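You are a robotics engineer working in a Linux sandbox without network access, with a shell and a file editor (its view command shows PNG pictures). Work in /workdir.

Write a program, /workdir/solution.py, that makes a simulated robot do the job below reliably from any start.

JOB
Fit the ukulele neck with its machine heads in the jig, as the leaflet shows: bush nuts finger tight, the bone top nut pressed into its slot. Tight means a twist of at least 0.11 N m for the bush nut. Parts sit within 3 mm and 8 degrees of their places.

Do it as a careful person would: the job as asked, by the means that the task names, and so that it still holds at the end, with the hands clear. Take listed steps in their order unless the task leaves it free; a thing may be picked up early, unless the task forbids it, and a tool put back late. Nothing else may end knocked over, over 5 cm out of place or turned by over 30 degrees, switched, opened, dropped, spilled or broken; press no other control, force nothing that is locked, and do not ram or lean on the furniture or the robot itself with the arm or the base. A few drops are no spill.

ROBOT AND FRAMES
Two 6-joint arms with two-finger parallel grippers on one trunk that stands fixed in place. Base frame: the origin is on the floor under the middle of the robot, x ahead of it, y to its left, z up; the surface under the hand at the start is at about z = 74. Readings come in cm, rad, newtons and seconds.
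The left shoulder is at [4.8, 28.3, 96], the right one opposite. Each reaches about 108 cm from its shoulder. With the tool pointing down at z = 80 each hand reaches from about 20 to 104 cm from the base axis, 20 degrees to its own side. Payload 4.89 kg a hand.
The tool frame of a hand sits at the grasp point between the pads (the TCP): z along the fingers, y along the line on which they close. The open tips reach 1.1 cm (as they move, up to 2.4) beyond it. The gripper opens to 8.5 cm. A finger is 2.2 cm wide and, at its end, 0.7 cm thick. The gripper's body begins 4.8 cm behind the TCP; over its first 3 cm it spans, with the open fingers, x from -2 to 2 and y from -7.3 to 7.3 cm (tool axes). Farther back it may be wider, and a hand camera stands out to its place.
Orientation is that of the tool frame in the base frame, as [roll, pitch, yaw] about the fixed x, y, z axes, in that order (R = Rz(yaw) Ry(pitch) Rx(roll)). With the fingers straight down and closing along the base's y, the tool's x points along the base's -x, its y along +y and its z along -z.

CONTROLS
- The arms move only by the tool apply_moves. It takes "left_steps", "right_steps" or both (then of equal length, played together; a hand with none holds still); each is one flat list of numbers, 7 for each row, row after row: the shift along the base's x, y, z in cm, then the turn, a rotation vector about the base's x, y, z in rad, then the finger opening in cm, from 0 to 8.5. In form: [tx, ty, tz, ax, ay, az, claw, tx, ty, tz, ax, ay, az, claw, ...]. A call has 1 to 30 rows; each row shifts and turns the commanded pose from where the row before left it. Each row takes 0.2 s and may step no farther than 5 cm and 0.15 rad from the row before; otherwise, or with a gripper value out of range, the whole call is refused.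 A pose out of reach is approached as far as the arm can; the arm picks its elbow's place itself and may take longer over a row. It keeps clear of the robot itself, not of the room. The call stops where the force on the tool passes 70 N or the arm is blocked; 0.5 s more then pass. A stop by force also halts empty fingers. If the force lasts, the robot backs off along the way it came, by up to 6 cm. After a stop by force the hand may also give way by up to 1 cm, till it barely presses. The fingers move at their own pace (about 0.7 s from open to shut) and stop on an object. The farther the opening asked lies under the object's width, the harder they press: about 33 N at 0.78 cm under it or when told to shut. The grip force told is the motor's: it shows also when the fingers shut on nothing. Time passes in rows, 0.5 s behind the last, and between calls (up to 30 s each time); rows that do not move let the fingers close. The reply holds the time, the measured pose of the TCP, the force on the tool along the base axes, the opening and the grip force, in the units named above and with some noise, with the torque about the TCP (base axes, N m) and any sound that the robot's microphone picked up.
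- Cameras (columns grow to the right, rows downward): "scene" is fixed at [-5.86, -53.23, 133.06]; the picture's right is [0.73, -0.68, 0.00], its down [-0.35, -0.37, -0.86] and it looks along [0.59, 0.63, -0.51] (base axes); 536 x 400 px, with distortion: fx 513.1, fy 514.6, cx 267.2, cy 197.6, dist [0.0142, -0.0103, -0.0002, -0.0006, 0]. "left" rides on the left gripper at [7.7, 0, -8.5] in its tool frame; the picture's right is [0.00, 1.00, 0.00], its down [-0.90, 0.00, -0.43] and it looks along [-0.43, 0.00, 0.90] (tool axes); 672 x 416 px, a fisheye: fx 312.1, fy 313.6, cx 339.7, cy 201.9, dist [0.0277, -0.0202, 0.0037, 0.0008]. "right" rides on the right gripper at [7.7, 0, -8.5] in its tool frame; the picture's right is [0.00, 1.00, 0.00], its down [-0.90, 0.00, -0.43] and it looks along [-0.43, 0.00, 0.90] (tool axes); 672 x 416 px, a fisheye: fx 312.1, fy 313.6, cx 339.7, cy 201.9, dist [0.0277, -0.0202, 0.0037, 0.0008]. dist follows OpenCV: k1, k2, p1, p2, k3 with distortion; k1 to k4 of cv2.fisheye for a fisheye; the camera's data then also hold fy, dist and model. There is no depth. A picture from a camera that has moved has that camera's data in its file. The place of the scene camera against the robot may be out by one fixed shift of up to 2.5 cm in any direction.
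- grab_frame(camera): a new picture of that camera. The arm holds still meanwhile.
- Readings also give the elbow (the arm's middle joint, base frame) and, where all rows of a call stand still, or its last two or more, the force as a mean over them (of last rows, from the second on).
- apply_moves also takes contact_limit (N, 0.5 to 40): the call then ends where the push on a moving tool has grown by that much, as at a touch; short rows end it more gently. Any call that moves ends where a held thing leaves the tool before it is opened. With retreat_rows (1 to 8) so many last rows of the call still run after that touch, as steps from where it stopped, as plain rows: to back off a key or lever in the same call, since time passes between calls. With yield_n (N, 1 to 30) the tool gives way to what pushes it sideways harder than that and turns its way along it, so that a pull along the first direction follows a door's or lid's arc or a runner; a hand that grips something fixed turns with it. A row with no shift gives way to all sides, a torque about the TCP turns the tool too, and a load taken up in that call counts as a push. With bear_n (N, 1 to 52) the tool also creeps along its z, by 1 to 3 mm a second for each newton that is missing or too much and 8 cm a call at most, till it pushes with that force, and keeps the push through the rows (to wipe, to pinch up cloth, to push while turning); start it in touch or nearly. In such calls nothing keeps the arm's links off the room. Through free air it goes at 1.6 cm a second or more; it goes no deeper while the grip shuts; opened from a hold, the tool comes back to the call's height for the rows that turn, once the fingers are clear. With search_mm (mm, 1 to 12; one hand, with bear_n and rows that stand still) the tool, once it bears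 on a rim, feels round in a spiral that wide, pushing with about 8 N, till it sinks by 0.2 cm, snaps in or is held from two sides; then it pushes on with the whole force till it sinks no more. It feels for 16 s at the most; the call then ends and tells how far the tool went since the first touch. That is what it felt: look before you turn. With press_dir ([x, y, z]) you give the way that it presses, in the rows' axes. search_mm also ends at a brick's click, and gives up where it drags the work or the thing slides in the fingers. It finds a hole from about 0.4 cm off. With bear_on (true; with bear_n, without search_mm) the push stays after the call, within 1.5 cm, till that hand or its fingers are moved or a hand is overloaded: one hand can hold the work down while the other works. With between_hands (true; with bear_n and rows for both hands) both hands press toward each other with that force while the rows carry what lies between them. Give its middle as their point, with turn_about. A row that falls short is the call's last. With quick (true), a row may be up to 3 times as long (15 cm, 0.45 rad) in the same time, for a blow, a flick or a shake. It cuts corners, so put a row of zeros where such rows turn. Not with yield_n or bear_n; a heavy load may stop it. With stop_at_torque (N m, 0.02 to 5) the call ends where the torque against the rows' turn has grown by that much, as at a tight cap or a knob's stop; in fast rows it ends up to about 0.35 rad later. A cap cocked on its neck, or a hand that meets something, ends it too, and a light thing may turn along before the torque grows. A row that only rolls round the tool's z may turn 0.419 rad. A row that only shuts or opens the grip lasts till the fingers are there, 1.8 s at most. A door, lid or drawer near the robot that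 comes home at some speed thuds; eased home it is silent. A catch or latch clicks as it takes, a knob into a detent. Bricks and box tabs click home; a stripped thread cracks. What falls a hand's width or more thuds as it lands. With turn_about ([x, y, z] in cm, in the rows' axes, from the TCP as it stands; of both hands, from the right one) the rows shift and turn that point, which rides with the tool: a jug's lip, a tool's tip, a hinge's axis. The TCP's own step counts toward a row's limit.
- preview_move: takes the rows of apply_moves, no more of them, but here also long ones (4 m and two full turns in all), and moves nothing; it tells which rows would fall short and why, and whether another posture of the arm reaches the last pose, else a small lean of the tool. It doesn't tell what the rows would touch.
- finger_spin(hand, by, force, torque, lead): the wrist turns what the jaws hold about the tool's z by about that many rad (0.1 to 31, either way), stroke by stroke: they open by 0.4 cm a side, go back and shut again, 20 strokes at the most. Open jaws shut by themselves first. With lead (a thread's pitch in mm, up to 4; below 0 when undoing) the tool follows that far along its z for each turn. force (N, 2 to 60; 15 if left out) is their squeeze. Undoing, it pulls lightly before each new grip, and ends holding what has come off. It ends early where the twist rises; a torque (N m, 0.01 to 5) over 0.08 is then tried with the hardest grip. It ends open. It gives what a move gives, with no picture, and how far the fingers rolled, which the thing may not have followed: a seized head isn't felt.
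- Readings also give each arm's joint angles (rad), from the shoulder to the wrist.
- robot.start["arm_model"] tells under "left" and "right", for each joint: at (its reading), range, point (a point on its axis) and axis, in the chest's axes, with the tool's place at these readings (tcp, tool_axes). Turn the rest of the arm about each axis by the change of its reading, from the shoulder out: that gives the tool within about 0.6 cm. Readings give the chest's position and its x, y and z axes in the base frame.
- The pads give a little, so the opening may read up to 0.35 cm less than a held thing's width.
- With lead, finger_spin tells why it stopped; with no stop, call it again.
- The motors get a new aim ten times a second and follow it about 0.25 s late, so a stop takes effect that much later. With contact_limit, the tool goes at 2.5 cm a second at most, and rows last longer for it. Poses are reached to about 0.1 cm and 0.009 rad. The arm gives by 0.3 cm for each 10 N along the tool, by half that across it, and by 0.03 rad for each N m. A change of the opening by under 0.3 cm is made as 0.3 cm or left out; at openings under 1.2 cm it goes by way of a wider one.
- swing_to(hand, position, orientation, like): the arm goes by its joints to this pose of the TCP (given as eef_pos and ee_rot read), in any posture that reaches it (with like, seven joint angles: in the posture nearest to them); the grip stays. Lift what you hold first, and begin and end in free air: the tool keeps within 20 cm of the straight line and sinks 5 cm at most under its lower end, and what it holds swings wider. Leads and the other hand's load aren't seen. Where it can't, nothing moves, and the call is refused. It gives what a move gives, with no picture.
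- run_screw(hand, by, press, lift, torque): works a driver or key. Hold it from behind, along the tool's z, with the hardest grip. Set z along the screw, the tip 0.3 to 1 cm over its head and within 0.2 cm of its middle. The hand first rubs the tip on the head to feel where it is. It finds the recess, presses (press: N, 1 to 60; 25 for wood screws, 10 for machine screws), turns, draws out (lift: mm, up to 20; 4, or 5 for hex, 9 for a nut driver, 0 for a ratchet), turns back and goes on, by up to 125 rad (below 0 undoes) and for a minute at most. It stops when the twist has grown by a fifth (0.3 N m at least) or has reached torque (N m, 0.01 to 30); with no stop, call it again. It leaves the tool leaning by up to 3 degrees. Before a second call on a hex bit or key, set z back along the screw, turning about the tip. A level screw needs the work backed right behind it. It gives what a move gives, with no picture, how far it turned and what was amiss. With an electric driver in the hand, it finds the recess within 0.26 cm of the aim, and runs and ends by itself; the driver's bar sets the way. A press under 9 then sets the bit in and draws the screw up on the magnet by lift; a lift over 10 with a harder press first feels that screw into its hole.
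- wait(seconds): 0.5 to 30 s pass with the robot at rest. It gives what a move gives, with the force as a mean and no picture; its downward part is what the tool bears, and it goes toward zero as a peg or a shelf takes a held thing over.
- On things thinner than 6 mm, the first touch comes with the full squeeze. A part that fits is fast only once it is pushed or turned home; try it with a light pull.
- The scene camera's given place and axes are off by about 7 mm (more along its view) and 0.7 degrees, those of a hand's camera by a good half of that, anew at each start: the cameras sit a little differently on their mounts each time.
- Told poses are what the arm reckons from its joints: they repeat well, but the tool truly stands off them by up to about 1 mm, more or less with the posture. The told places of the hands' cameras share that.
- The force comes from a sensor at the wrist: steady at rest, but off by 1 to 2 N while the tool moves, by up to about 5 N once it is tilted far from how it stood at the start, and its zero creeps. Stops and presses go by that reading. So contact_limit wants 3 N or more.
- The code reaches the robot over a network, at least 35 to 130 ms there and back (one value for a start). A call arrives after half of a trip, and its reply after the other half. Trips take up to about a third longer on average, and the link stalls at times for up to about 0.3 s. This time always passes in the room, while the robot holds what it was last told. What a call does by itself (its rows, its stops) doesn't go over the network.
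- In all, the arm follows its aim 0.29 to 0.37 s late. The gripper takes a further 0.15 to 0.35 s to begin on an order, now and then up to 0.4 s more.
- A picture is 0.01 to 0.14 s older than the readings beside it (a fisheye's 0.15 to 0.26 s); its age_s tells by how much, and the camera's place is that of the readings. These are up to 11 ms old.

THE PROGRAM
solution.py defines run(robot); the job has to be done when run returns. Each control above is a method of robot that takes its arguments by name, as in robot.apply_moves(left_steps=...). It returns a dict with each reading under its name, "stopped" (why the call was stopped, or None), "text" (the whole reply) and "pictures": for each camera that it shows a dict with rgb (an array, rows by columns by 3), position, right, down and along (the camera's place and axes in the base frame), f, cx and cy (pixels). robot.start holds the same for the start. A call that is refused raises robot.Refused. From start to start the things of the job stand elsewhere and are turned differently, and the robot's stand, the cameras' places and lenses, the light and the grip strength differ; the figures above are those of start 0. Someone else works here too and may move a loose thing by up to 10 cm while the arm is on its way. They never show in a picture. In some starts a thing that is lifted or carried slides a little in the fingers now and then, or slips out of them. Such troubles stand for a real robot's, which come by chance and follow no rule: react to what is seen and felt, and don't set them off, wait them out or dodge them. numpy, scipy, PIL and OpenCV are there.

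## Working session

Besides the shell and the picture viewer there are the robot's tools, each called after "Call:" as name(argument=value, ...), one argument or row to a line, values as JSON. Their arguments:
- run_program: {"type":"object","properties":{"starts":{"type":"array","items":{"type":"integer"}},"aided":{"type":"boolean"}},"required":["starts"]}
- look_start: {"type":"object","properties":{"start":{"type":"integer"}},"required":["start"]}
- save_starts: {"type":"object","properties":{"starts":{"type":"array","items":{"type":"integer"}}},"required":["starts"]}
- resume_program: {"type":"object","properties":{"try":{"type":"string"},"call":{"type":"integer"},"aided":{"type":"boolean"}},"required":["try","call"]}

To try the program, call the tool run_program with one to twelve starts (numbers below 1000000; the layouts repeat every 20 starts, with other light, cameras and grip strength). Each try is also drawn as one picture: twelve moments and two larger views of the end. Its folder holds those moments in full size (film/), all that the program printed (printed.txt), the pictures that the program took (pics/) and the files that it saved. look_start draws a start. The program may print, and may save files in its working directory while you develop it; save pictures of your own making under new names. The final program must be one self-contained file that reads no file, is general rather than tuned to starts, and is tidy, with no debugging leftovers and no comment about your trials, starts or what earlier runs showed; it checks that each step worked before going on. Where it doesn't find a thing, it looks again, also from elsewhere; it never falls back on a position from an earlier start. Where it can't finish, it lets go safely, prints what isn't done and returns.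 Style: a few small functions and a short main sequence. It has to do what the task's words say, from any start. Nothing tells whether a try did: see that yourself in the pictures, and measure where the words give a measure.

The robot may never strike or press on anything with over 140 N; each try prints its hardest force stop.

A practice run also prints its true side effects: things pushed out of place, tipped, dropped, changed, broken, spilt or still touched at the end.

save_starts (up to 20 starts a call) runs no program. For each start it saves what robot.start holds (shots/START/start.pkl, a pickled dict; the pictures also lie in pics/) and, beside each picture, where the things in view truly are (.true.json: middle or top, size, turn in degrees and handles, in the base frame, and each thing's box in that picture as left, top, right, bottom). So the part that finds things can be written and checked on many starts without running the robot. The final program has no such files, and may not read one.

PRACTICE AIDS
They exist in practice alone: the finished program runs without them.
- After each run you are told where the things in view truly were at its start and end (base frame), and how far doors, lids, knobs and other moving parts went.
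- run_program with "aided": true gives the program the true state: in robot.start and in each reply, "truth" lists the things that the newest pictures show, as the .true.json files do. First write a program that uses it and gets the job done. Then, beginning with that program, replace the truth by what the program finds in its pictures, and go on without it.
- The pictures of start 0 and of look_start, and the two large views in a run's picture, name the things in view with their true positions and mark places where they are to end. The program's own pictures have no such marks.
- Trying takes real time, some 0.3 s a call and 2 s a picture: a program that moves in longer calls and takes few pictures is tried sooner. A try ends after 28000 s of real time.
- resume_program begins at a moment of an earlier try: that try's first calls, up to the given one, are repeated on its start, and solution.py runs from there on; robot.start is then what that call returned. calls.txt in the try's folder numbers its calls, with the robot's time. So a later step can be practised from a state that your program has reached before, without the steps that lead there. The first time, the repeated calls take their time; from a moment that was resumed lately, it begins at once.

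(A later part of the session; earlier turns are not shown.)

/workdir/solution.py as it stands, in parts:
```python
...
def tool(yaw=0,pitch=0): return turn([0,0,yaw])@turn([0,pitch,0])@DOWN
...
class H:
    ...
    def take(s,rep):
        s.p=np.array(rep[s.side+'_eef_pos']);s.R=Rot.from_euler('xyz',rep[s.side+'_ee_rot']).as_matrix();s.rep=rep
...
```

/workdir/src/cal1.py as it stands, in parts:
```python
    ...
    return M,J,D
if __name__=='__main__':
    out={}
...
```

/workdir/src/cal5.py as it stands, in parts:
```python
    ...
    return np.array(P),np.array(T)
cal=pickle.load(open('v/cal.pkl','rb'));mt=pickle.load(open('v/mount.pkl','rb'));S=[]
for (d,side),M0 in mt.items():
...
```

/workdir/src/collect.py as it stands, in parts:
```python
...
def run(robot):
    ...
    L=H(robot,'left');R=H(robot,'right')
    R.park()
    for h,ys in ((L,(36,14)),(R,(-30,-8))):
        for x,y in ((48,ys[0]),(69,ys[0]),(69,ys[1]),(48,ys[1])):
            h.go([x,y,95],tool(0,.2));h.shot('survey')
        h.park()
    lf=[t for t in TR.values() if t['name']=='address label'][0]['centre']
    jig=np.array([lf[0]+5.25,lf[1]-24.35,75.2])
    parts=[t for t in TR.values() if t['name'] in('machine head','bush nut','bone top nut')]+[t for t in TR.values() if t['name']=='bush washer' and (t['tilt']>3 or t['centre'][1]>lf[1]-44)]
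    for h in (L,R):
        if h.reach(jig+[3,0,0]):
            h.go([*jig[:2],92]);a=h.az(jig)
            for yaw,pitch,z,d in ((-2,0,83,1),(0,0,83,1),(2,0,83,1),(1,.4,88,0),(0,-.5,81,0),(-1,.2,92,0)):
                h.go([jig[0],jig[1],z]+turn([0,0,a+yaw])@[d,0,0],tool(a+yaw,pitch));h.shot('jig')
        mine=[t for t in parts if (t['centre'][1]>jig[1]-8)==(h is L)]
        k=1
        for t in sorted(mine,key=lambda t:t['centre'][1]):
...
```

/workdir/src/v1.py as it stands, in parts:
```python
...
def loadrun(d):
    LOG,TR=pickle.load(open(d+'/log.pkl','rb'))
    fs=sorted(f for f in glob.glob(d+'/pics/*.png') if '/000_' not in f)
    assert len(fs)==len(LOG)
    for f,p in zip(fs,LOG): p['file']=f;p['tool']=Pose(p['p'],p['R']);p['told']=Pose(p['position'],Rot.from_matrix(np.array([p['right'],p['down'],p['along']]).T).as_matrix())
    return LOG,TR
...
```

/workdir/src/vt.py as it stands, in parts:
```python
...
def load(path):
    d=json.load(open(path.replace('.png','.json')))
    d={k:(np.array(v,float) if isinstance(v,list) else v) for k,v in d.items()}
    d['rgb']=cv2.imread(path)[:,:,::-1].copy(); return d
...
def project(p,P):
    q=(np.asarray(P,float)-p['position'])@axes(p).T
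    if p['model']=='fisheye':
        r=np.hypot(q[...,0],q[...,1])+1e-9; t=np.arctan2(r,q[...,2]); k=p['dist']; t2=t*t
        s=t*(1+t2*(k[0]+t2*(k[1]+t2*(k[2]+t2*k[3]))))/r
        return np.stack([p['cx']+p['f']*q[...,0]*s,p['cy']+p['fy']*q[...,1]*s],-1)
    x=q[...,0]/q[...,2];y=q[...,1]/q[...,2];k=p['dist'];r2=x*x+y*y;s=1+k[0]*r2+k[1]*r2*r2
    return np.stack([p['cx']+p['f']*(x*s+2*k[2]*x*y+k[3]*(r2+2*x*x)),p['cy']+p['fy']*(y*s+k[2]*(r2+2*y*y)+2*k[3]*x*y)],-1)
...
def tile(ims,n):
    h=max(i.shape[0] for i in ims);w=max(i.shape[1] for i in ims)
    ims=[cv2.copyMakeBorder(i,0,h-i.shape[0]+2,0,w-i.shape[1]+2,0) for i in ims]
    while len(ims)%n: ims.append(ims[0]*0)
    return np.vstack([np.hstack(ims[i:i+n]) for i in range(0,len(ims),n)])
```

```bash
cd /workdir
cat > src/p1_geom.py <<'E'
"""Fits machine heads, neck, washers, bush nuts and bone nut together in the headstock jig.

Lengths are in cm, angles in rad. Each part is known by an edge model, which is fitted to
pictures of the hand cameras; each camera is first calibrated on its own fingers.
"""
from functools import cached_property
from itertools import product

import cv2
import numpy as np
from scipy import ndimage
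from scipy.spatial.transform import Rotation

X, Y, Z = np.eye(3)
PI = np.pi


# ---------------------------------------------------------------- geometry

def turn(vector):
    return Rotation.from_rotvec(vector).as_matrix()


def turn_of(matrix):
    return Rotation.from_matrix(matrix).as_rotvec()


def norm(v):
    return np.linalg.norm(v, axis=-1)


def unit(v):
    return v / (norm(v)[..., None] + 1e-12)


def wrap(angle, period=2 * PI):
    return (angle + period / 2) % period - period / 2


def bearing(v):
    return np.arctan2(v[1], v[0])


def between(a, b):
    """The angle between two unit vectors."""
    return np.arccos(np.clip(a @ b, -1, 1))


def swing(a, b):
    """The least rotation that takes unit vector a to b."""
    return turn(unit(np.cross(a, b)) * between(a, b))


def at_height(p, z):
    return np.array([p[0], p[1], z])


def span(half, step):
    return np.arange(-round(half / step), round(half / step) + 1) * step


class Pose:
    def __init__(self, p=(0, 0, 0), R=np.eye(3)):
        self.p, self.R = np.array(p, float), np.array(R, float)

    def __call__(self, points):
        return np.asarray(points) @ self.R.T + self.p

    def __mul__(self, other):
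        return Pose(self(other.p), self.R @ other.R)

    def __add__(self, shift):
        return Pose(self.p + shift, self.R)

    @property
    def inverse(self):
        return Pose(-self.p @ self.R, self.R.T)

    @property
    def up(self):
        return self.R[:, 2]

    @property
    def yaw(self):
        return bearing(self.R[:, 0])

    @property
    def tilt(self):
        return between(self.up, Z)


E
cat > src/p2_models.py <<'E'
# ---------------------------------------------------------------- edge models
# A model is an array with a row for each edge point: place, direction, the normals of the two
# faces that meet there, and a flag for edges that show only as an outline.

def line(a, b, n1=Z, n2=Z, gap=0.15, outline_only=False):
    a, b = np.array(a, float), np.array(b, float)
    count = max(1, round(norm(b - a) / gap))
    return np.array([[*(a + (b - a) * (k + 0.5) / count), *unit(b - a), *n1, *n2, outline_only]
                     for k in range(count)])


def face(corners, z, gap=0.15, side=1):
    """The rim of a flat figure, seen from above (or from below, with side -1)."""
    points = [at_height(c, z) for c in corners]
    return np.vstack([line(a, b, side * Z, side * Z, gap) for a, b in zip(points, points[1:] + points[:1])])


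def prism(corners, low, high, gap=0.15, rims=(0, 1)):
    points = np.array([at_height(c, 0) for c in corners])
    nexts = np.roll(points, -1, 0)
    normals = unit(np.cross(nexts - points, Z))
    edges = []
    for a, b, n, before in zip(points, nexts, normals, np.roll(normals, 1, 0)):
        edges.append(line(a + low * Z, a + high * Z, n, before, gap, n @ before > 0.7))
        for rim in rims:
            z, cap = ((low, -Z), (high, Z))[rim]
            edges.append(line(a + z * Z, b + z * Z, cap, n, gap))
    return np.vstack(edges)


def ring(radius, sides=20, x=0, y=0):
    return [(x + radius * np.cos(a), y + radius * np.sin(a)) for a in np.arange(sides) * 2 * PI / sides]


def box(half_x, half_y, x=0, y=0):
    return [(x + half_x * i, y + half_y * j) for i, j in ((-1, -1), (1, -1), (1, 1), (-1, 1))]


def moved(model, pose):
    return np.hstack([pose(model[:, :3]), *(model[:, i:i + 3] @ pose.R.T for i in (3, 6, 9)), model[:, 12:]])


E
cat > src/p3_view.py <<'E'
# ---------------------------------------------------------------- pictures and fitting

def tip_length(width):
    """How far the fingertips reach beyond the TCP at an opening."""
    return 5.7 * np.sqrt(1 - ((width - 1.2) / 11.4) ** 2) - 3.27


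class View:
    """A hand camera's picture, with the poses of camera and tool."""

    def __init__(self, picture, camera, tool=None, width=None):
        self.rgb, self.camera, self.tool, self.width = picture["rgb"], camera, tool, width
        self.focal = np.array([picture["f"], picture["fy"]])
        self.centre = np.array([picture["cx"], picture["cy"]])
        self.lens = [*picture["dist"][::-1], 1]
        self.size = np.array(self.rgb.shape[1::-1])
        lab = cv2.cvtColor(self.rgb.astype(np.float32) / 255, cv2.COLOR_RGB2Lab)
        self.image = cv2.GaussianBlur(lab * np.float32([1, 1.3, 1.3]), (0, 0), 0.7)

    def project(self, points):
        q = (points - self.camera.p) @ self.camera.R
        radius = norm(q[..., :2]) + 1e-9
        angle = np.arctan2(radius, q[..., 2])
        return self.centre + self.focal * q[..., :2] * (angle * np.polyval(self.lens, angle ** 2) / radius)[..., None]

    def sample(self, pixels, image=None):
        pixels = pixels.astype(np.float32)
        return cv2.remap(self.image if image is None else image, pixels[..., 0], pixels[..., 1], cv2.INTER_CUBIC)

    def sees(self, points):
        """Which points lie in the picture and not behind the gripper."""
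        pixels = self.project(points)
        seen = (pixels > 6).all(-1) & (pixels < self.size - 6).all(-1) & (norm(pixels - self.centre) < 320)
        if self.tool is None:
            return seen
        eye, tip, half = self.tool.inverse(self.camera.p), tip_length(self.width), self.width / 2
        rays = self.tool.inverse(points) - eye + 1e-9
        blocks = [((-1.15, half - 0.04, -9), (1.15, half + 0.8, tip + 0.03)),
                  ((-0.9, half + 0.5, -9), (0.9, half + 1.5, tip - 0.7)),
                  ((-2.1, max(half - 1.5, 0), -9), (2.1, half + 4.5, tip - 3.7)), ((-3.8, 0, -9), (3.8, 7, -6.3))]
        for (low, high), side in product(blocks, (1, -1)):
            a, b = (np.multiply(low, (1, side, 1)) - eye) / rays, (np.multiply(high, (1, side, 1)) - eye) / rays
            seen &= np.minimum(a, b).max(-1) > np.minimum(np.maximum(a, b).min(-1), 1)
        return seen

    def edges(self, model, pose):
        """The model's visible edge points, their pixels and the unit normals in the picture."""
        to_eye = unit(pose.inverse(self.camera.p) - model[:, :3])
        first, second = ((to_eye * model[:, i:i + 3]).sum(1) > 0 for i in (6, 9))
        model = model[np.where(model[:, 12], first ^ second, first | second)]
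        model = model[self.sees(pose(model[:, :3]))]
        points = pose(model[:, :3])
        pixels = self.project(points)
        along = self.project(points + 0.01 * model[:, 3:6] @ pose.R.T) - pixels
        length = norm(along) * norm(points - self.camera.p) / (0.01 * self.focal[0])
        return points, pixels, unit(along)[:, ::-1] * (1, -1), np.minimum(length, 1)

    def nearest_edge(self, pixels, normals, reach):
        """Along each normal, the offset of the likeliest edge (pixels) and its contrast."""
        steps = span(reach + 1, 0.5)
        across = pixels[:, None] + steps[:, None] * normals[:, None]
        profile = sum(self.sample(across + k * normals[:, None, ::-1] * (1, -1)) for k in (-1, 0, 1)) / 3
        slope = norm(profile[:, 2:] - profile[:, :-2])
        before, here, after = slope[:, :-2], slope[:, 1:-1], slope[:, 2:]
        merit = (here >= np.maximum(before, after)) * np.sqrt(here) * np.exp(-0.5 * (steps[2:-2] / reach) ** 2)
        best = np.arange(len(pixels)), merit.argmax(1)
        fine = 0.25 * (after - before)[best] / (2 * here - before - after + 1e-6)[best]
        return steps[2:-2][best[1]] + np.clip(fine, -0.25, 0.25), here[best] * (merit[best] > 0)

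    @cached_property
    def edge_maps(self):
        """For eight directions, how clearly an edge runs across each pixel (0 to 1)."""
        dx, dy = (cv2.Sobel(self.image, -1, *order) / 8 for order in ((1, 0), (0, 1)))
        xx, xy, yy = ((a * b) @ np.ones(3, np.float32) for a, b in ((dx, dx), (dx, dy), (dy, dy)))
        power = xx + yy + 1e-6
        maps = [(xx * c * c + 2 * xy * c * s + yy * s * s) / power for c, s in np.float32(ring(1, 16)[:8])]
        return np.array([cv2.dilate(m ** 3 * power / (power + CONTRAST ** 2), np.ones((3, 3))) for m in maps])


CONTRAST = 3.0
FREE = (1, 1, 1, 0.5, 0.5, 0.5)
LEVEL = (1, 1, 1, 0.001, 0.001, 0.5)


def fit(model, pose, views, give=FREE, reaches=(4, 3, 2, 2)):
    """Pulls the model onto the edges in the views; `give` is how far each freedom may yield."""
    start = pose
    for reach in reaches:
        rows, offsets, weights = [np.zeros((0, 6))], [[]], [[]]
        for view in views:
            points, pixels, normals, length = view.edges(model, pose)
            if len(points):
                offset, contrast = view.nearest_edge(pixels, normals, reach)
                slope = ((view.project(points[:, None] + 0.01 * np.eye(3)) - pixels[:, None]) * normals[:, None]).sum(-1)
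                rows.append(100 * np.hstack([slope, np.cross(points - pose.p, slope)]))
                offsets.append(offset)
                weights.append(length * contrast ** 2 / (contrast ** 2 + CONTRAST ** 2))
        rows, offsets, weights = map(np.concatenate, (rows, offsets, weights))
        stiffness, step = 1 / np.square(give), np.zeros(6)
        drift = np.r_[pose.p - start.p, turn_of(pose.R @ start.R.T)]
        for scale in (reach, reach / 2, reach / 4, reach / 4):
            w = weights / (1 + ((offsets - rows @ step) / scale) ** 2)
            step = np.linalg.solve(rows.T * w @ rows + np.diag(stiffness), rows.T * w @ offsets - stiffness * drift)
        pose = Pose(pose.p + step[:3], turn(step[3:]) @ pose.R)
    return pose


def match(model, pose, views):
    """The share of the model's visible edges that the views bear out."""
    found, total = 0, 10
    for view in views:
        points, pixels, normals, length = view.edges(model, pose)
        if len(points):
            offset, contrast = view.nearest_edge(pixels, normals, 2)
            found += length @ (np.exp(-0.5 * (offset / 0.8) ** 2) * contrast ** 2 / (contrast ** 2 + CONTRAST ** 2))
            total += length.sum()
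    return found / total


def search(model, views, centre, rotations, shifts, give=FREE, keep=5):
    """Tries the model in all these rotations and shifts, refines the best and gives (match, pose)."""
    trials = []
    slides = [np.rint(view.project(centre + shifts) - view.project(centre)).astype(int) for view in views]
    for rotation in rotations:
        votes, total = np.zeros(len(shifts)), 10
        for view, slide in zip(views, slides):
            _, pixels, normals, length = view.edges(model, Pose(centre, rotation))
            direction = np.rint(np.arctan2(normals[:, 1], normals[:, 0]) * 8 / PI).astype(int) % 8
            index = direction * view.size.prod() + np.rint(pixels).astype(int) @ (1, view.size[0])
            votes += view.edge_maps.take((slide @ (1, view.size[0]))[:, None] + index, mode="clip") @ length
            total += length.sum()
        trials.append((votes.max() / total, Pose(centre + shifts[votes.argmax()], rotation)))
    trials.sort(key=lambda trial: -trial[0])
    poses = [fit(model, pose, views, give) for _, pose in trials[:keep]]
    return max(((match(model, pose, views), pose) for pose in poses), key=lambda trial: trial[0])


def shifts(half_xy, step, heights=(0,)):
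    return np.array(list(product(span(half_xy, step), span(half_xy, step), heights)))


FINGERS = np.vstack([line(np.multiply(a, (1, side, 1)), np.multiply(b, (1, side, 1)), X, X, 0.1) for side in (1, -1)
                     for a, b in (((1.087, 4.40, 0.818), (1.087, 4.86, 0.818)),
                                  ((0.75, 4.272, 1.120), (-0.75, 4.272, 1.112)),
                                  ((-1.096, 4.272, 0.6), (-1.078, 4.272, -2.4)),
                                  ((1.088, 4.429, 0.6), (1.106, 4.429, -2.4)),
                                  ((1.088, 4.942, 0.6), (1.106, 4.942, -2.4)),
                                  ((1.107, 4.48, -2.623), (1.107, 4.87, -2.623)))])


def camera_mount(pictures, told):
    """The camera's true pose on the tool, from where the open fingers show in its pictures."""
    view = View(dict(pictures[0], rgb=np.median([p["rgb"] for p in pictures], 0)), told)
    around = shifts(0.9, 0.1, span(0.9, 0.1))
    quality, fingers = search(FINGERS, [view], np.zeros(3), [turn(a * Z) for a in span(0.02, 0.01)], around,
                              (1, 1, 1, 0.02, 0.02, 0.02))
    return quality, fit(FINGERS, fingers, [view], (1, 1, 1, 0.1, 0.1, 0.1), (2, 2, 2)).inverse * told


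E
cat > src/dev.py <<'E'
import sys,glob,pickle,time,os
os.environ['OMP_NUM_THREADS']='1';os.environ['OPENBLAS_NUM_THREADS']='1'
for f in sorted(glob.glob('/workdir/src/p[0-9]_*.py')): exec(compile(open(f).read(),f,'exec'))
from vt import tile
np.set_printoptions(suppress=True,precision=3,linewidth=200)
Pose.__repr__=lambda s:f"<{s.p.round(2)} yaw {np.degrees(s.yaw):.1f} tilt {np.degrees(s.tilt):.1f}>"
def loadrun(d):
    LOG,TR=pickle.load(open(d+'/log.pkl','rb'))
    fs=sorted(f for f in glob.glob(d+'/pics/*.png') if '/000_' not in f)
    assert len(fs)==len(LOG)
    for f,p in zip(fs,LOG):
        p['file']=f;p['tool']=Pose(p['p'],p['R']);p['told']=Pose(p['position'],Rotation.from_matrix(np.array([p['right'],p['down'],p['along']]).T).as_matrix())
        p['rgb']=cv2.imread(f)[:,:,::-1].copy()
    if os.path.exists(d+'/mount.pkl'): M={k:Pose(*v) for k,v in pickle.load(open(d+'/mount.pkl','rb')).items()}
    else:
        M={}
        for side in('left','right'):
            ps=[p for p in LOG if p['side']==side and p['tag']=='survey'];q,M[side]=camera_mount(ps,ps[0]['tool'].inverse*ps[0]['told']);print(d,side,round(q,2),M[side].p,np.degrees(Rotation.from_matrix(M[side].R).as_euler('xyz')))
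        pickle.dump({k:(m.p,m.R) for k,m in M.items()},open(d+'/mount.pkl','wb'))
    for p in LOG: p['mount']=M[p['side']]
    return LOG,TR
def view(p): return View(p,p['tool']*p['mount'],p['tool'],p['width'])
def groups(LOG,name):
    ps=[p for p in LOG if p['tag']==name];return [ps[i:i+3] for i in range(0,len(ps),3)]
def draw(v,model,pose,half=45,S=4,c=None,dots=True):
    c=np.round(v.project(pose.p if c is None else c)).astype(int)
    im=cv2.warpAffine(v.rgb[:,:,::-1].astype(np.uint8),np.array([[S,0,S*(half-c[0])],[0,S,S*(half-c[1])]],float),(2*half*S,2*half*S),flags=cv2.INTER_CUBIC)
    if model is not None and dots:
        for q in v.edges(model,pose)[1]: cv2.circle(im,tuple(np.round((q-c+half)*S).astype(int)),1,(0,255,0),-1)
    return im
E
cat > src/t1.py <<'E'
from dev import *
for d in sorted(glob.glob('runs/006*')): t=time.time();loadrun(d);print(time.time()-t)
E
python3 src/t1.py
```

```text
runs/006_start0 left 0.9 [ 7.64  -0.511 -8.192] [-26.298   0.394  89.735]
runs/006_start0 right 0.32 [ 8.77   0.247 -8.995] [-26.05    0.223  91.497]
0.6733095645904541
runs/006_start1 left 0.46 [ 7.942  0.49  -8.324] [-25.318  -0.149  89.44 ]
runs/006_start1 right 0.85 [ 7.416 -0.371 -8.076] [-25.691   0.193  89.08 ]
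0.5937607288360596
runs/006_start12 left 0.86 [ 8.048  0.153 -8.359] [-25.8     0.312  90.345]
runs/006_start12 right 0.85 [ 7.934 -0.542 -8.549] [-25.713  -0.126  90.109]
0.5636801719665527
runs/006_start2 left 0.3 [ 8.895 -0.15  -8.738] [-26.193   0.24   90.702]
runs/006_start2 right 0.51 [ 8.661 -0.166 -8.503] [-26.19    0.223  89.998]
0.5445466041564941
```

```bash
cd /workdir; python3 - <<'E'
s=open('src/p3_view.py').read()
a=s.index('def search(');b=s.index('def shifts(')
s=s[:a]+'''def search(model, views, poses, shifts, give=FREE, keep=6):
    """Tries the model in these poses with all the shifts, refines the best and gives (match, pose)."""
    trials = []
    for pose in poses:
        votes, total = np.zeros(len(shifts)), 10
        for view in views:
            _, pixels, normals, length = view.edges(model, pose)
            direction = np.rint(np.arctan2(normals[:, 1], normals[:, 0]) * 8 / PI).astype(int) % 8
            index = direction * view.size.prod() + np.rint(pixels).astype(int) @ (1, view.size[0])
            slides = np.rint(view.project(pose.p + shifts) - view.project(pose.p)).astype(int) @ (1, view.size[0])
            votes += view.edge_maps.take(slides[:, None] + index, mode="clip") @ length
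            total += length.sum()
        trials.append((votes.max() / total, pose + shifts[votes.argmax()]))
    trials.sort(key=lambda trial: -trial[0])
    poses = [fit(model, pose, views, give) for _, pose in trials[:keep]]
    return max(((match(model, pose, views), pose) for pose in poses), key=lambda trial: trial[0])


'''+s[b:]
s=s.replace('''    around = shifts(0.9, 0.1, span(0.9, 0.1))
    quality, fingers = search(FINGERS, [view], np.zeros(3), [turn(a * Z) for a in span(0.02, 0.01)], around,
                              (1, 1, 1, 0.02, 0.02, 0.02))
''','''    guesses = [Pose(p) for p in shifts(1.2, 0.3, span(1.2, 0.3))]
    quality, fingers = search(FINGERS, [view], guesses, shifts(0.14, 0.07), (1, 1, 1, 0.02, 0.02, 0.02), 12)
''')
open('src/p3_view.py','w').write(s)
E
rm runs/006*/mount.pkl; python3 src/t1.py
cat > src/t2.py <<'E'
from dev import *
for s in range(20):
    d=pickle.load(open(f'shots/{s}/start.pkl','rb'));o=[]
    for side in('left','right'):
        p=d['pictures'][side];tool=Pose(d[side+'_eef_pos'],Rotation.from_euler('xyz',d[side+'_ee_rot']).as_matrix())
        told=tool.inverse*Pose(p['position'],Rotation.from_matrix(np.array([p['right'],p['down'],p['along']]).T).as_matrix())
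        q,M=camera_mount([p],told);o.append(f"{q:.2f} {(M.p-told.p).round(2)} {np.degrees(turn_of(M.R@told.R.T)).round(2)}")
    print(s,*o)
E
python3 src/t2.py
```

```text
runs/006_start0 left 0.9 [ 7.64  -0.512 -8.192] [-26.298   0.397  89.731]
runs/006_start0 right 0.88 [ 7.936 -0.113 -8.221] [-25.775   0.305  89.586]
0.958155632019043
runs/006_start1 left 0.89 [ 7.59   0.178 -7.801] [-25.509   0.088  89.368]
runs/006_start1 right 0.85 [ 7.417 -0.372 -8.075] [-25.697   0.197  89.074]
0.8772029876708984
runs/006_start12 left 0.86 [ 8.049  0.153 -8.359] [-25.802   0.312  90.343]
runs/006_start12 right 0.86 [ 7.933 -0.541 -8.55 ] [-25.705  -0.129  90.111]
0.8579926490783691
runs/006_start2 left 0.89 [ 8.069 -0.283 -8.774] [-26.086   0.204  89.806]
runs/006_start2 right 0.83 [ 8.433 -0.031 -8.459] [-25.485   0.044  90.184]
0.8566591739654541
0 0.87 [-0.08 -0.53  0.3 ] [-0.49 -0.94 -0.45] 0.86 [ 0.17 -0.11  0.11] [-0.3  -0.35 -0.34]
1 0.87 [-0.16  0.2   0.68] [ 0.01  0.16 -0.45] 0.86 [-0.34 -0.39  0.28] [-0.16 -0.03 -0.84]
2 0.87 [ 0.39 -0.27 -0.29] [-0.31 -0.56 -0.17] 0.81 [ 0.78  0.02 -0.12] [-0.05  0.05  0.12]
3 0.88 [-0.03 -0.17 -0.55] [-0.09  0.33 -0.18] 0.84 [-0.55  0.25 -0.25] [ 0.29 -0.12 -0.05]
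4 0.79 [ 0.79 -0.06 -0.26] [-0.34  0.03  0.09] 0.90 [-0.32 -0.14  0.25] [ 0.18 -0.1   0.03]
5 0.85 [ 0.26 -0.1  -0.17] [-0.15 -0.05  0.21] 0.85 [ 0.17  0.02 -0.37] [-0.08 -0.45 -0.02]
6 0.81 [ 0.28 -0.3  -0.48] [-0.03  0.07  0.01] 0.87 [-0.7   0.02  1.33] [-0.68 -0.44 -0.2 ]
7 0.83 [ 0.01 -0.02 -0.36] [-0.08 -0.24  0.56] 0.85 [0.05 0.05 0.1 ] [-0.16 -0.1   0.01]
8 0.84 [ 0.14  0.01 -0.15] [-0.44 -0.68 -0.08] 0.88 [ 0.05 -0.2   0.31] [-0.16 -0.37 -0.08]
9 0.89 [-0.33 -0.13  0.15] [ 0.24 -0.49 -0.53] 0.90 [0.13 0.11 0.43] [ 0.09 -0.38 -0.15]
10 0.86 [-0.29 -0.13 -0.14] [-0.4  -0.37 -0.06] 0.82 [-0.14  0.18  0.41] [-0.06 -0.35  0.04]
11 0.86 [0.48 0.29 0.2 ] [0.08 0.15 0.27] 0.88 [-0.26 -0.01 -0.29] [-0.64 -0.33  0.29]
12 0.85 [0.34 0.2  0.14] [-0.38 -0.22  0.27] 0.85 [ 0.22 -0.41 -0.22] [ 0.08 -0.26  0.22]
13 0.87 [0.29 0.06 0.45] [ 0.08 -0.33 -0.11] 0.89 [-0.14 -0.36  0.41] [-0.66  0.03 -0.19]
14 0.77 [0.01 0.11 0.35] [-0.46 -0.4  -0.29] 0.86 [-0.08 -0.06 -0.06] [-0.15 -0.5  -0.19]
15 0.88 [ 0.04 -0.18  0.68] [-0.15 -0.4  -0.6 ] 0.83 [-0.22 -0.58  0.14] [-0.21 -0.31 -0.9 ]
16 0.88 [ 0.19 -0.09 -0.84] [-0.16 -0.35 -0.04] 0.79 [ 0.35  0.22 -0.64] [-0.41  0.07 -0.21]
17 0.86 [ 0.46 -0.07  0.15] [-0.   -0.21 -0.44] 0.85 [-0.01  0.1   0.3 ] [-0.04 -0.24 -0.58]
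18 0.83 [-0.08 -0.28 -0.24] [-0.37 -0.25 -0.69] 0.83 [-0.1  -0.22  0.73] [-0.62 -0.22 -0.31]
19 0.85 [-0.14 -0.32  0.32] [-0.06 -0.46  0.16] 0.82 [ 0.3  -0.48 -0.22] [-0.29 -0.1   0.08]
```

```bash
cd /workdir; cat > src/t3.py <<'E'
from dev import *
from scipy.optimize import least_squares
ALONG_X=Pose((0,0,0),turn(PI/2*Y))
def oval(hx,hy,x,y,r=None):
    return [(x+hx*np.cos(a),y+hx*np.sin(a)+(hy-hx)*np.sign(np.sin(a))) for a in (np.arange(16)+.5)*PI/8]
def head(D):
    b,h,rb,zb,rp,zp,ky,kz,bx,bw,bl,bt,rs=D
    return np.vstack([prism(box(b,b),0,h,rims=(1,),gap=.17),prism(ring(rb),h+.2,zb,rims=(),gap=.17),prism(ring(rp),zb+.2,zp,rims=(1,),gap=.17),
      prism(oval(bw,bl,bx,ky),kz-bt,kz+bt,gap=.17),moved(prism(ring(rs,20,-kz,ky),1.3,2.6,rims=(),gap=.17),ALONG_X)])
def nut(D):
    a,h,r=D;return np.vstack([prism(ring(a,6),-h,h,gap=.13),face(ring(r),h,.13),face(ring(r),-h,.13,-1)])
def washer(D):
    a,r=D;return np.vstack([prism(ring(a,32),-.1,.1,rims=(1,)),face(ring(r),.1)])
def bone(D):
    a,b,c=D;return prism(box(a,b),-c,c,gap=.127)
M={'machine head':(head,[1,1.05,.48,3,.3,4.55,-.45,.6,3.35,.7,.9,.25,.15]),'bush nut':(nut,[.924,.45,.5]),'bush washer':(washer,[.94,.53]),'bone top nut':(bone,[.3,1.8,.55])}
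def spread(step,most):
    out=[np.eye(3)]
    for t in np.arange(step,most+1e-6,step):
        n=round(2*PI*np.sin(t)/step);out+=[turn(t*np.array([*c,0])) for c in ring(1,n)]
    return out
ROT={'machine head':[turn(a*Z) for a in np.arange(72)*PI/36],'bush nut':[R@turn(a*Z) for R in spread(PI/10,PI/2) for a in(0,PI/9,-PI/9)],'bush washer':spread(.2,.6),
 'bone top nut':[turn(a*Z)@turn(b*X)@turn(c*Y) for a in np.arange(24)*PI/24 for b in(-.4,-.2,0,.2,.4) for c in(0,PI/2)]}
if __name__=='__main__':
  runs=[loadrun(d)[0] for d in sorted(glob.glob('runs/006*'))]
  for name,(f,D) in M.items():
    D=np.array(D,float);S=[];ims=[]
    for LOG in runs:
        for g in groups(LOG,name):
            t=g[0]['thing'];c=np.array(t['centre']);V=[view(p) for p in g]
            if name=='machine head': c=at_height(g[0]['p'],74)
            t0=time.time();q,P=search(f(D),V,[Pose(c,R) for R in ROT[name]],shifts(.4,.1,(-.2,0,.2)))
            print(name,t['centre'],t['yaw'],t['tilt'],'->%.2f'%q,P,'%.1fs'%(time.time()-t0))
            if q>.4: S.append([V,P])
    for it in range(4):
        A=[];b=[]
        m=f(D);dm=[(f(D+1e-3*e)[:,:3]-m[:,:3])/1e-3 for e in np.eye(len(D))]
        for s in S:
            V,P=s;s[1]=P=fit(m,P,V,reaches=(2,2));JD=[];JP=[];o=[]
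            for v in V:
                pts,px,n,l=v.edges(m,P);idx=[np.argmin(norm(P(m[:,:3])-p)) for p in pts];off,c=v.nearest_edge(px,n,2.5);w=np.sqrt(l*c**2/(c**2+9)/(1+(off/.7)**2))
                sl=((v.project(pts[:,None]+.01*np.eye(3))-px[:,None])*n[:,None]).sum(-1)*100
                JP.append(np.hstack([sl,np.cross(pts-P.p,sl)])*w[:,None]);JD.append(np.array([((d[idx]@P.R.T)*sl).sum(1) for d in dm]).T*w[:,None]);o.append(off*w)
            JP,JD,o=map(np.concatenate,(JP,JD,o))
            if name=='machine head': JP=JP[:,[0,1,5]];JD=JD;o=o
            K=lambda B:B-JP@np.linalg.lstsq(JP,B,rcond=1e-3)[0];A.append(K(JD));b.append(K(o))
        D=D+np.linalg.lstsq(np.vstack(A+[np.eye(len(D))*10]),np.r_[np.concatenate(b),np.zeros(len(D))],rcond=None)[0]
    print(name,'D',D, np.array([match(f(D),P,V) for V,P in S]))
    cv2.imwrite(f'v/m_{name[-4:].strip()}{len(D)}.png',tile([draw(v,f(D),P,75 if name[0]=='m' else 45,3 if name[0]=='m' else 3,c=P([1,0,1.5]) if name[0]=='m' else None) for V,P in S[:(2 if name[0]=='m' else 12)] for v in V],3 if name[0]=='m' else 6))
E
time python3 src/t3.py; ls v
```

```text
machine head [52.2, 16.6, 76.3] -58.0 0 ->0.54 <[50.87 16.02 73.95] yaw 30.6 tilt 0.2> 0.2s
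machine head [60.1, 23.0, 76.3] 54.0 0 ->0.17 <[61.63 22.88 74.19] yaw -23.3 tilt 4.8> 0.2s
machine head [50.1, 26.0, 76.3] 55.0 0 ->0.53 <[51.17 25.04 74.09] yaw 144.8 tilt 1.8> 0.2s
machine head [49.7, 0.7, 76.3] -60.0 0 ->0.53 <[48.41  0.13 73.93] yaw 29.7 tilt 0.2> 0.2s
machine head [47.8, 8.9, 76.3] 26.0 0 ->0.54 <[48.26  7.52 74.  ] yaw 116.5 tilt 1.6> 0.2s
machine head [39.4, 17.8, 76.3] 38.0 0 ->0.53 <[40.17 16.57 73.94] yaw 127.9 tilt 0.8> 0.2s
machine head [49.0, 18.5, 76.3] 30.0 0 ->0.54 <[49.58 17.12 74.01] yaw 119.7 tilt 1.7> 0.2s
machine head [62.7, 23.8, 76.3] -55.0 0 ->0.50 <[61.43 23.13 73.87] yaw 34.0 tilt 0.3> 0.2s
machine head [59.6, 18.5, 76.3] 157.0 0 ->0.56 <[60.38 19.75 74.02] yaw -113.8 tilt 0.5> 0.2s
machine head [48.4, 29.6, 76.3] 52.0 0 ->0.51 <[49.45 28.55 74.07] yaw 141.9 tilt 1.7> 0.2s
machine head [63.3, 33.9, 76.3] -117.0 0 ->0.53 <[62.11 34.79 73.95] yaw -28.3 tilt 0.5> 0.2s
machine head [57.0, 11.6, 76.3] -71.0 0 ->0.17 <[55.08 11.38 74.18] yaw 132.3 tilt 1.5> 0.2s
machine head [49.4, 11.5, 76.3] 96.0 0 ->0.60 <[50.87 11.41 73.93] yaw -174.8 tilt 0.3> 0.2s
machine head [56.2, 25.4, 76.3] 176.0 0 ->0.57 <[56.48 26.8  73.95] yaw -94.8 tilt 0.3> 0.2s
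machine head [50.0, 27.2, 76.3] 11.0 0 ->0.55 <[50.12 25.68 73.98] yaw 99.7 tilt 0.6> 0.2s
machine head [53.6, 5.9, 76.3] -102.0 0 ->0.51 <[52.16  6.31 74.03] yaw -12.8 tilt 0.7> 0.2s
machine head D [ 0.98   1.069  0.469  3.     0.279  4.427 -0.492  0.818  3.3    0.668  0.933  0.024  0.133] [0.71  0.655 0.68  0.691 0.703 0.685 0.606 0.679 0.659 0.656 0.73  0.709 0.676 0.63 ]
bush nut [35.4, 2.8, 74.4] -4.0 0 ->0.79 <[35.39  2.77 74.52] yaw 26.0 tilt 1.2> 0.3s
bush nut [48.7, 11.0, 74.4] -80.0 0 ->0.80 <[48.71 10.99 74.52] yaw 10.9 tilt 0.9> 0.3s
bush nut [52.0, -4.2, 74.9] -76.0 38 ->0.54 <[51.98 -4.19 74.76] yaw 12.0 tilt 38.0> 0.3s
bush nut [34.4, -1.8, 74.4] -151.0 0 ->0.75 <[34.34 -1.79 74.49] yaw -1.3 tilt 2.5> 0.3s
bush nut [52.9, -30.9, 74.4] -162.0 0 ->0.72 <[ 52.98 -30.99  74.46] yaw -12.1 tilt 0.7> 0.3s
bush nut [54.2, -24.2, 75.2] 1.0 0 ->0.73 <[ 54.26 -24.21  75.23] yaw -27.5 tilt 0.6> 0.3s
bush nut [53.6, -1.3, 74.4] -118.0 0 ->0.64 <[53.58 -1.27 74.46] yaw -27.8 tilt 2.1> 0.3s
bush nut [46.9, -0.3, 74.4] 164.0 0 ->0.70 <[46.93 -0.31 74.42] yaw 15.9 tilt 1.7> 0.3s
bush nut [52.1, -17.1, 74.8] 45.0 32 ->0.71 <[ 52.08 -17.05  74.89] yaw 12.3 tilt 31.5> 0.3s
bush nut [61.7, -6.3, 74.4] 63.0 0 ->0.29 <[62.06 -6.27 74.23] yaw 20.1 tilt 68.2> 0.3s
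bush nut [54.5, 2.5, 75.2] -90.0 0 ->0.72 <[54.46  2.51 75.26] yaw 0.4 tilt 0.6> 0.3s
bush nut [59.6, 6.3, 74.4] 7.0 0 ->0.74 <[59.62  6.26 74.41] yaw -23.3 tilt 1.5> 0.3s
bush nut [52.9, 34.9, 74.4] 61.0 0 ->0.74 <[52.9  34.87 74.49] yaw -28.6 tilt 0.2> 0.3s
bush nut [49.4, -23.8, 74.8] -179.0 90 ->0.50 <[ 49.37 -23.78  74.79] yaw 3.1 tilt 88.3> 0.3s
bush nut [53.7, -20.4, 75.2] -16.0 0 ->0.70 <[ 53.73 -20.45  75.22] yaw 14.1 tilt 1.6> 0.3s
bush nut [57.1, -6.3, 74.4] -19.0 0 ->0.64 <[57.12 -6.37 74.53] yaw 10.9 tilt 0.7> 0.3s
bush nut D [0.927 0.424 0.495] [0.797 0.805 0.513 0.755 0.729 0.732 0.647 0.704 0.712 0.725 0.748 0.745 0.48  0.71  0.637]
bush washer [53.3, -7.5, 75.7] -90.0 0 ->0.62 <[53.26 -7.5  75.66] yaw -0.2 tilt 1.2> 0.1s
bush washer [53.3, -11.7, 75.8] -90.0 12 ->0.36 <[ 53.34 -11.64  75.66] yaw -0.5 tilt 25.6> 0.1s
bush washer [53.3, -7.5, 75.7] -90.0 0 ->0.72 <[53.33 -7.49 75.62] yaw 2.3 tilt 2.9> 0.1s
bush washer [58.3, -10.1, 75.7] -90.0 7 ->0.44 <[ 58.28 -10.06  75.76] yaw 3.5 tilt 4.9> 0.1s
bush washer [58.3, 2.5, 75.7] -90.0 0 ->0.69 <[58.26  2.51 75.65] yaw -0.8 tilt 2.7> 0.1s
bush washer [53.3, -2.5, 75.7] -90.0 0 ->0.68 <[53.32 -2.56 75.65] yaw -0.9 tilt 2.4> 0.1s
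bush washer D [0.964 0.51 ] [0.639 0.794 0.395 0.751 0.762]
bone top nut [57.0, -30.0, 74.5] -153.0 0 ->0.67 <[ 56.96 -30.03  74.7 ] yaw 26.9 tilt 2.3> 0.4s
bone top nut [41.2, -27.8, 74.5] 59.0 0 ->0.73 <[ 41.2  -27.85  74.55] yaw 58.7 tilt 1.8> 0.3s
bone top nut [61.7, -17.7, 74.3] 18.0 90 ->0.73 <[ 61.63 -17.68  74.24] yaw -167.2 tilt 91.5> 0.3s
bone top nut [43.9, -25.5, 74.5] -86.0 0 ->0.68 <[ 43.86 -25.59  74.61] yaw 93.7 tilt 3.3> 0.3s
bone top nut D [0.281 1.789 0.549] [0.693 0.788 0.734 0.693]
a.png
b.png
c.png
cal.pkl
m_head13.png
m_nut3.png
m_sher2.png
mount.pkl
sc_a.png
sc_b.png
real	0m16.148s
user	0m15.596s
sys	0m0.664s
```

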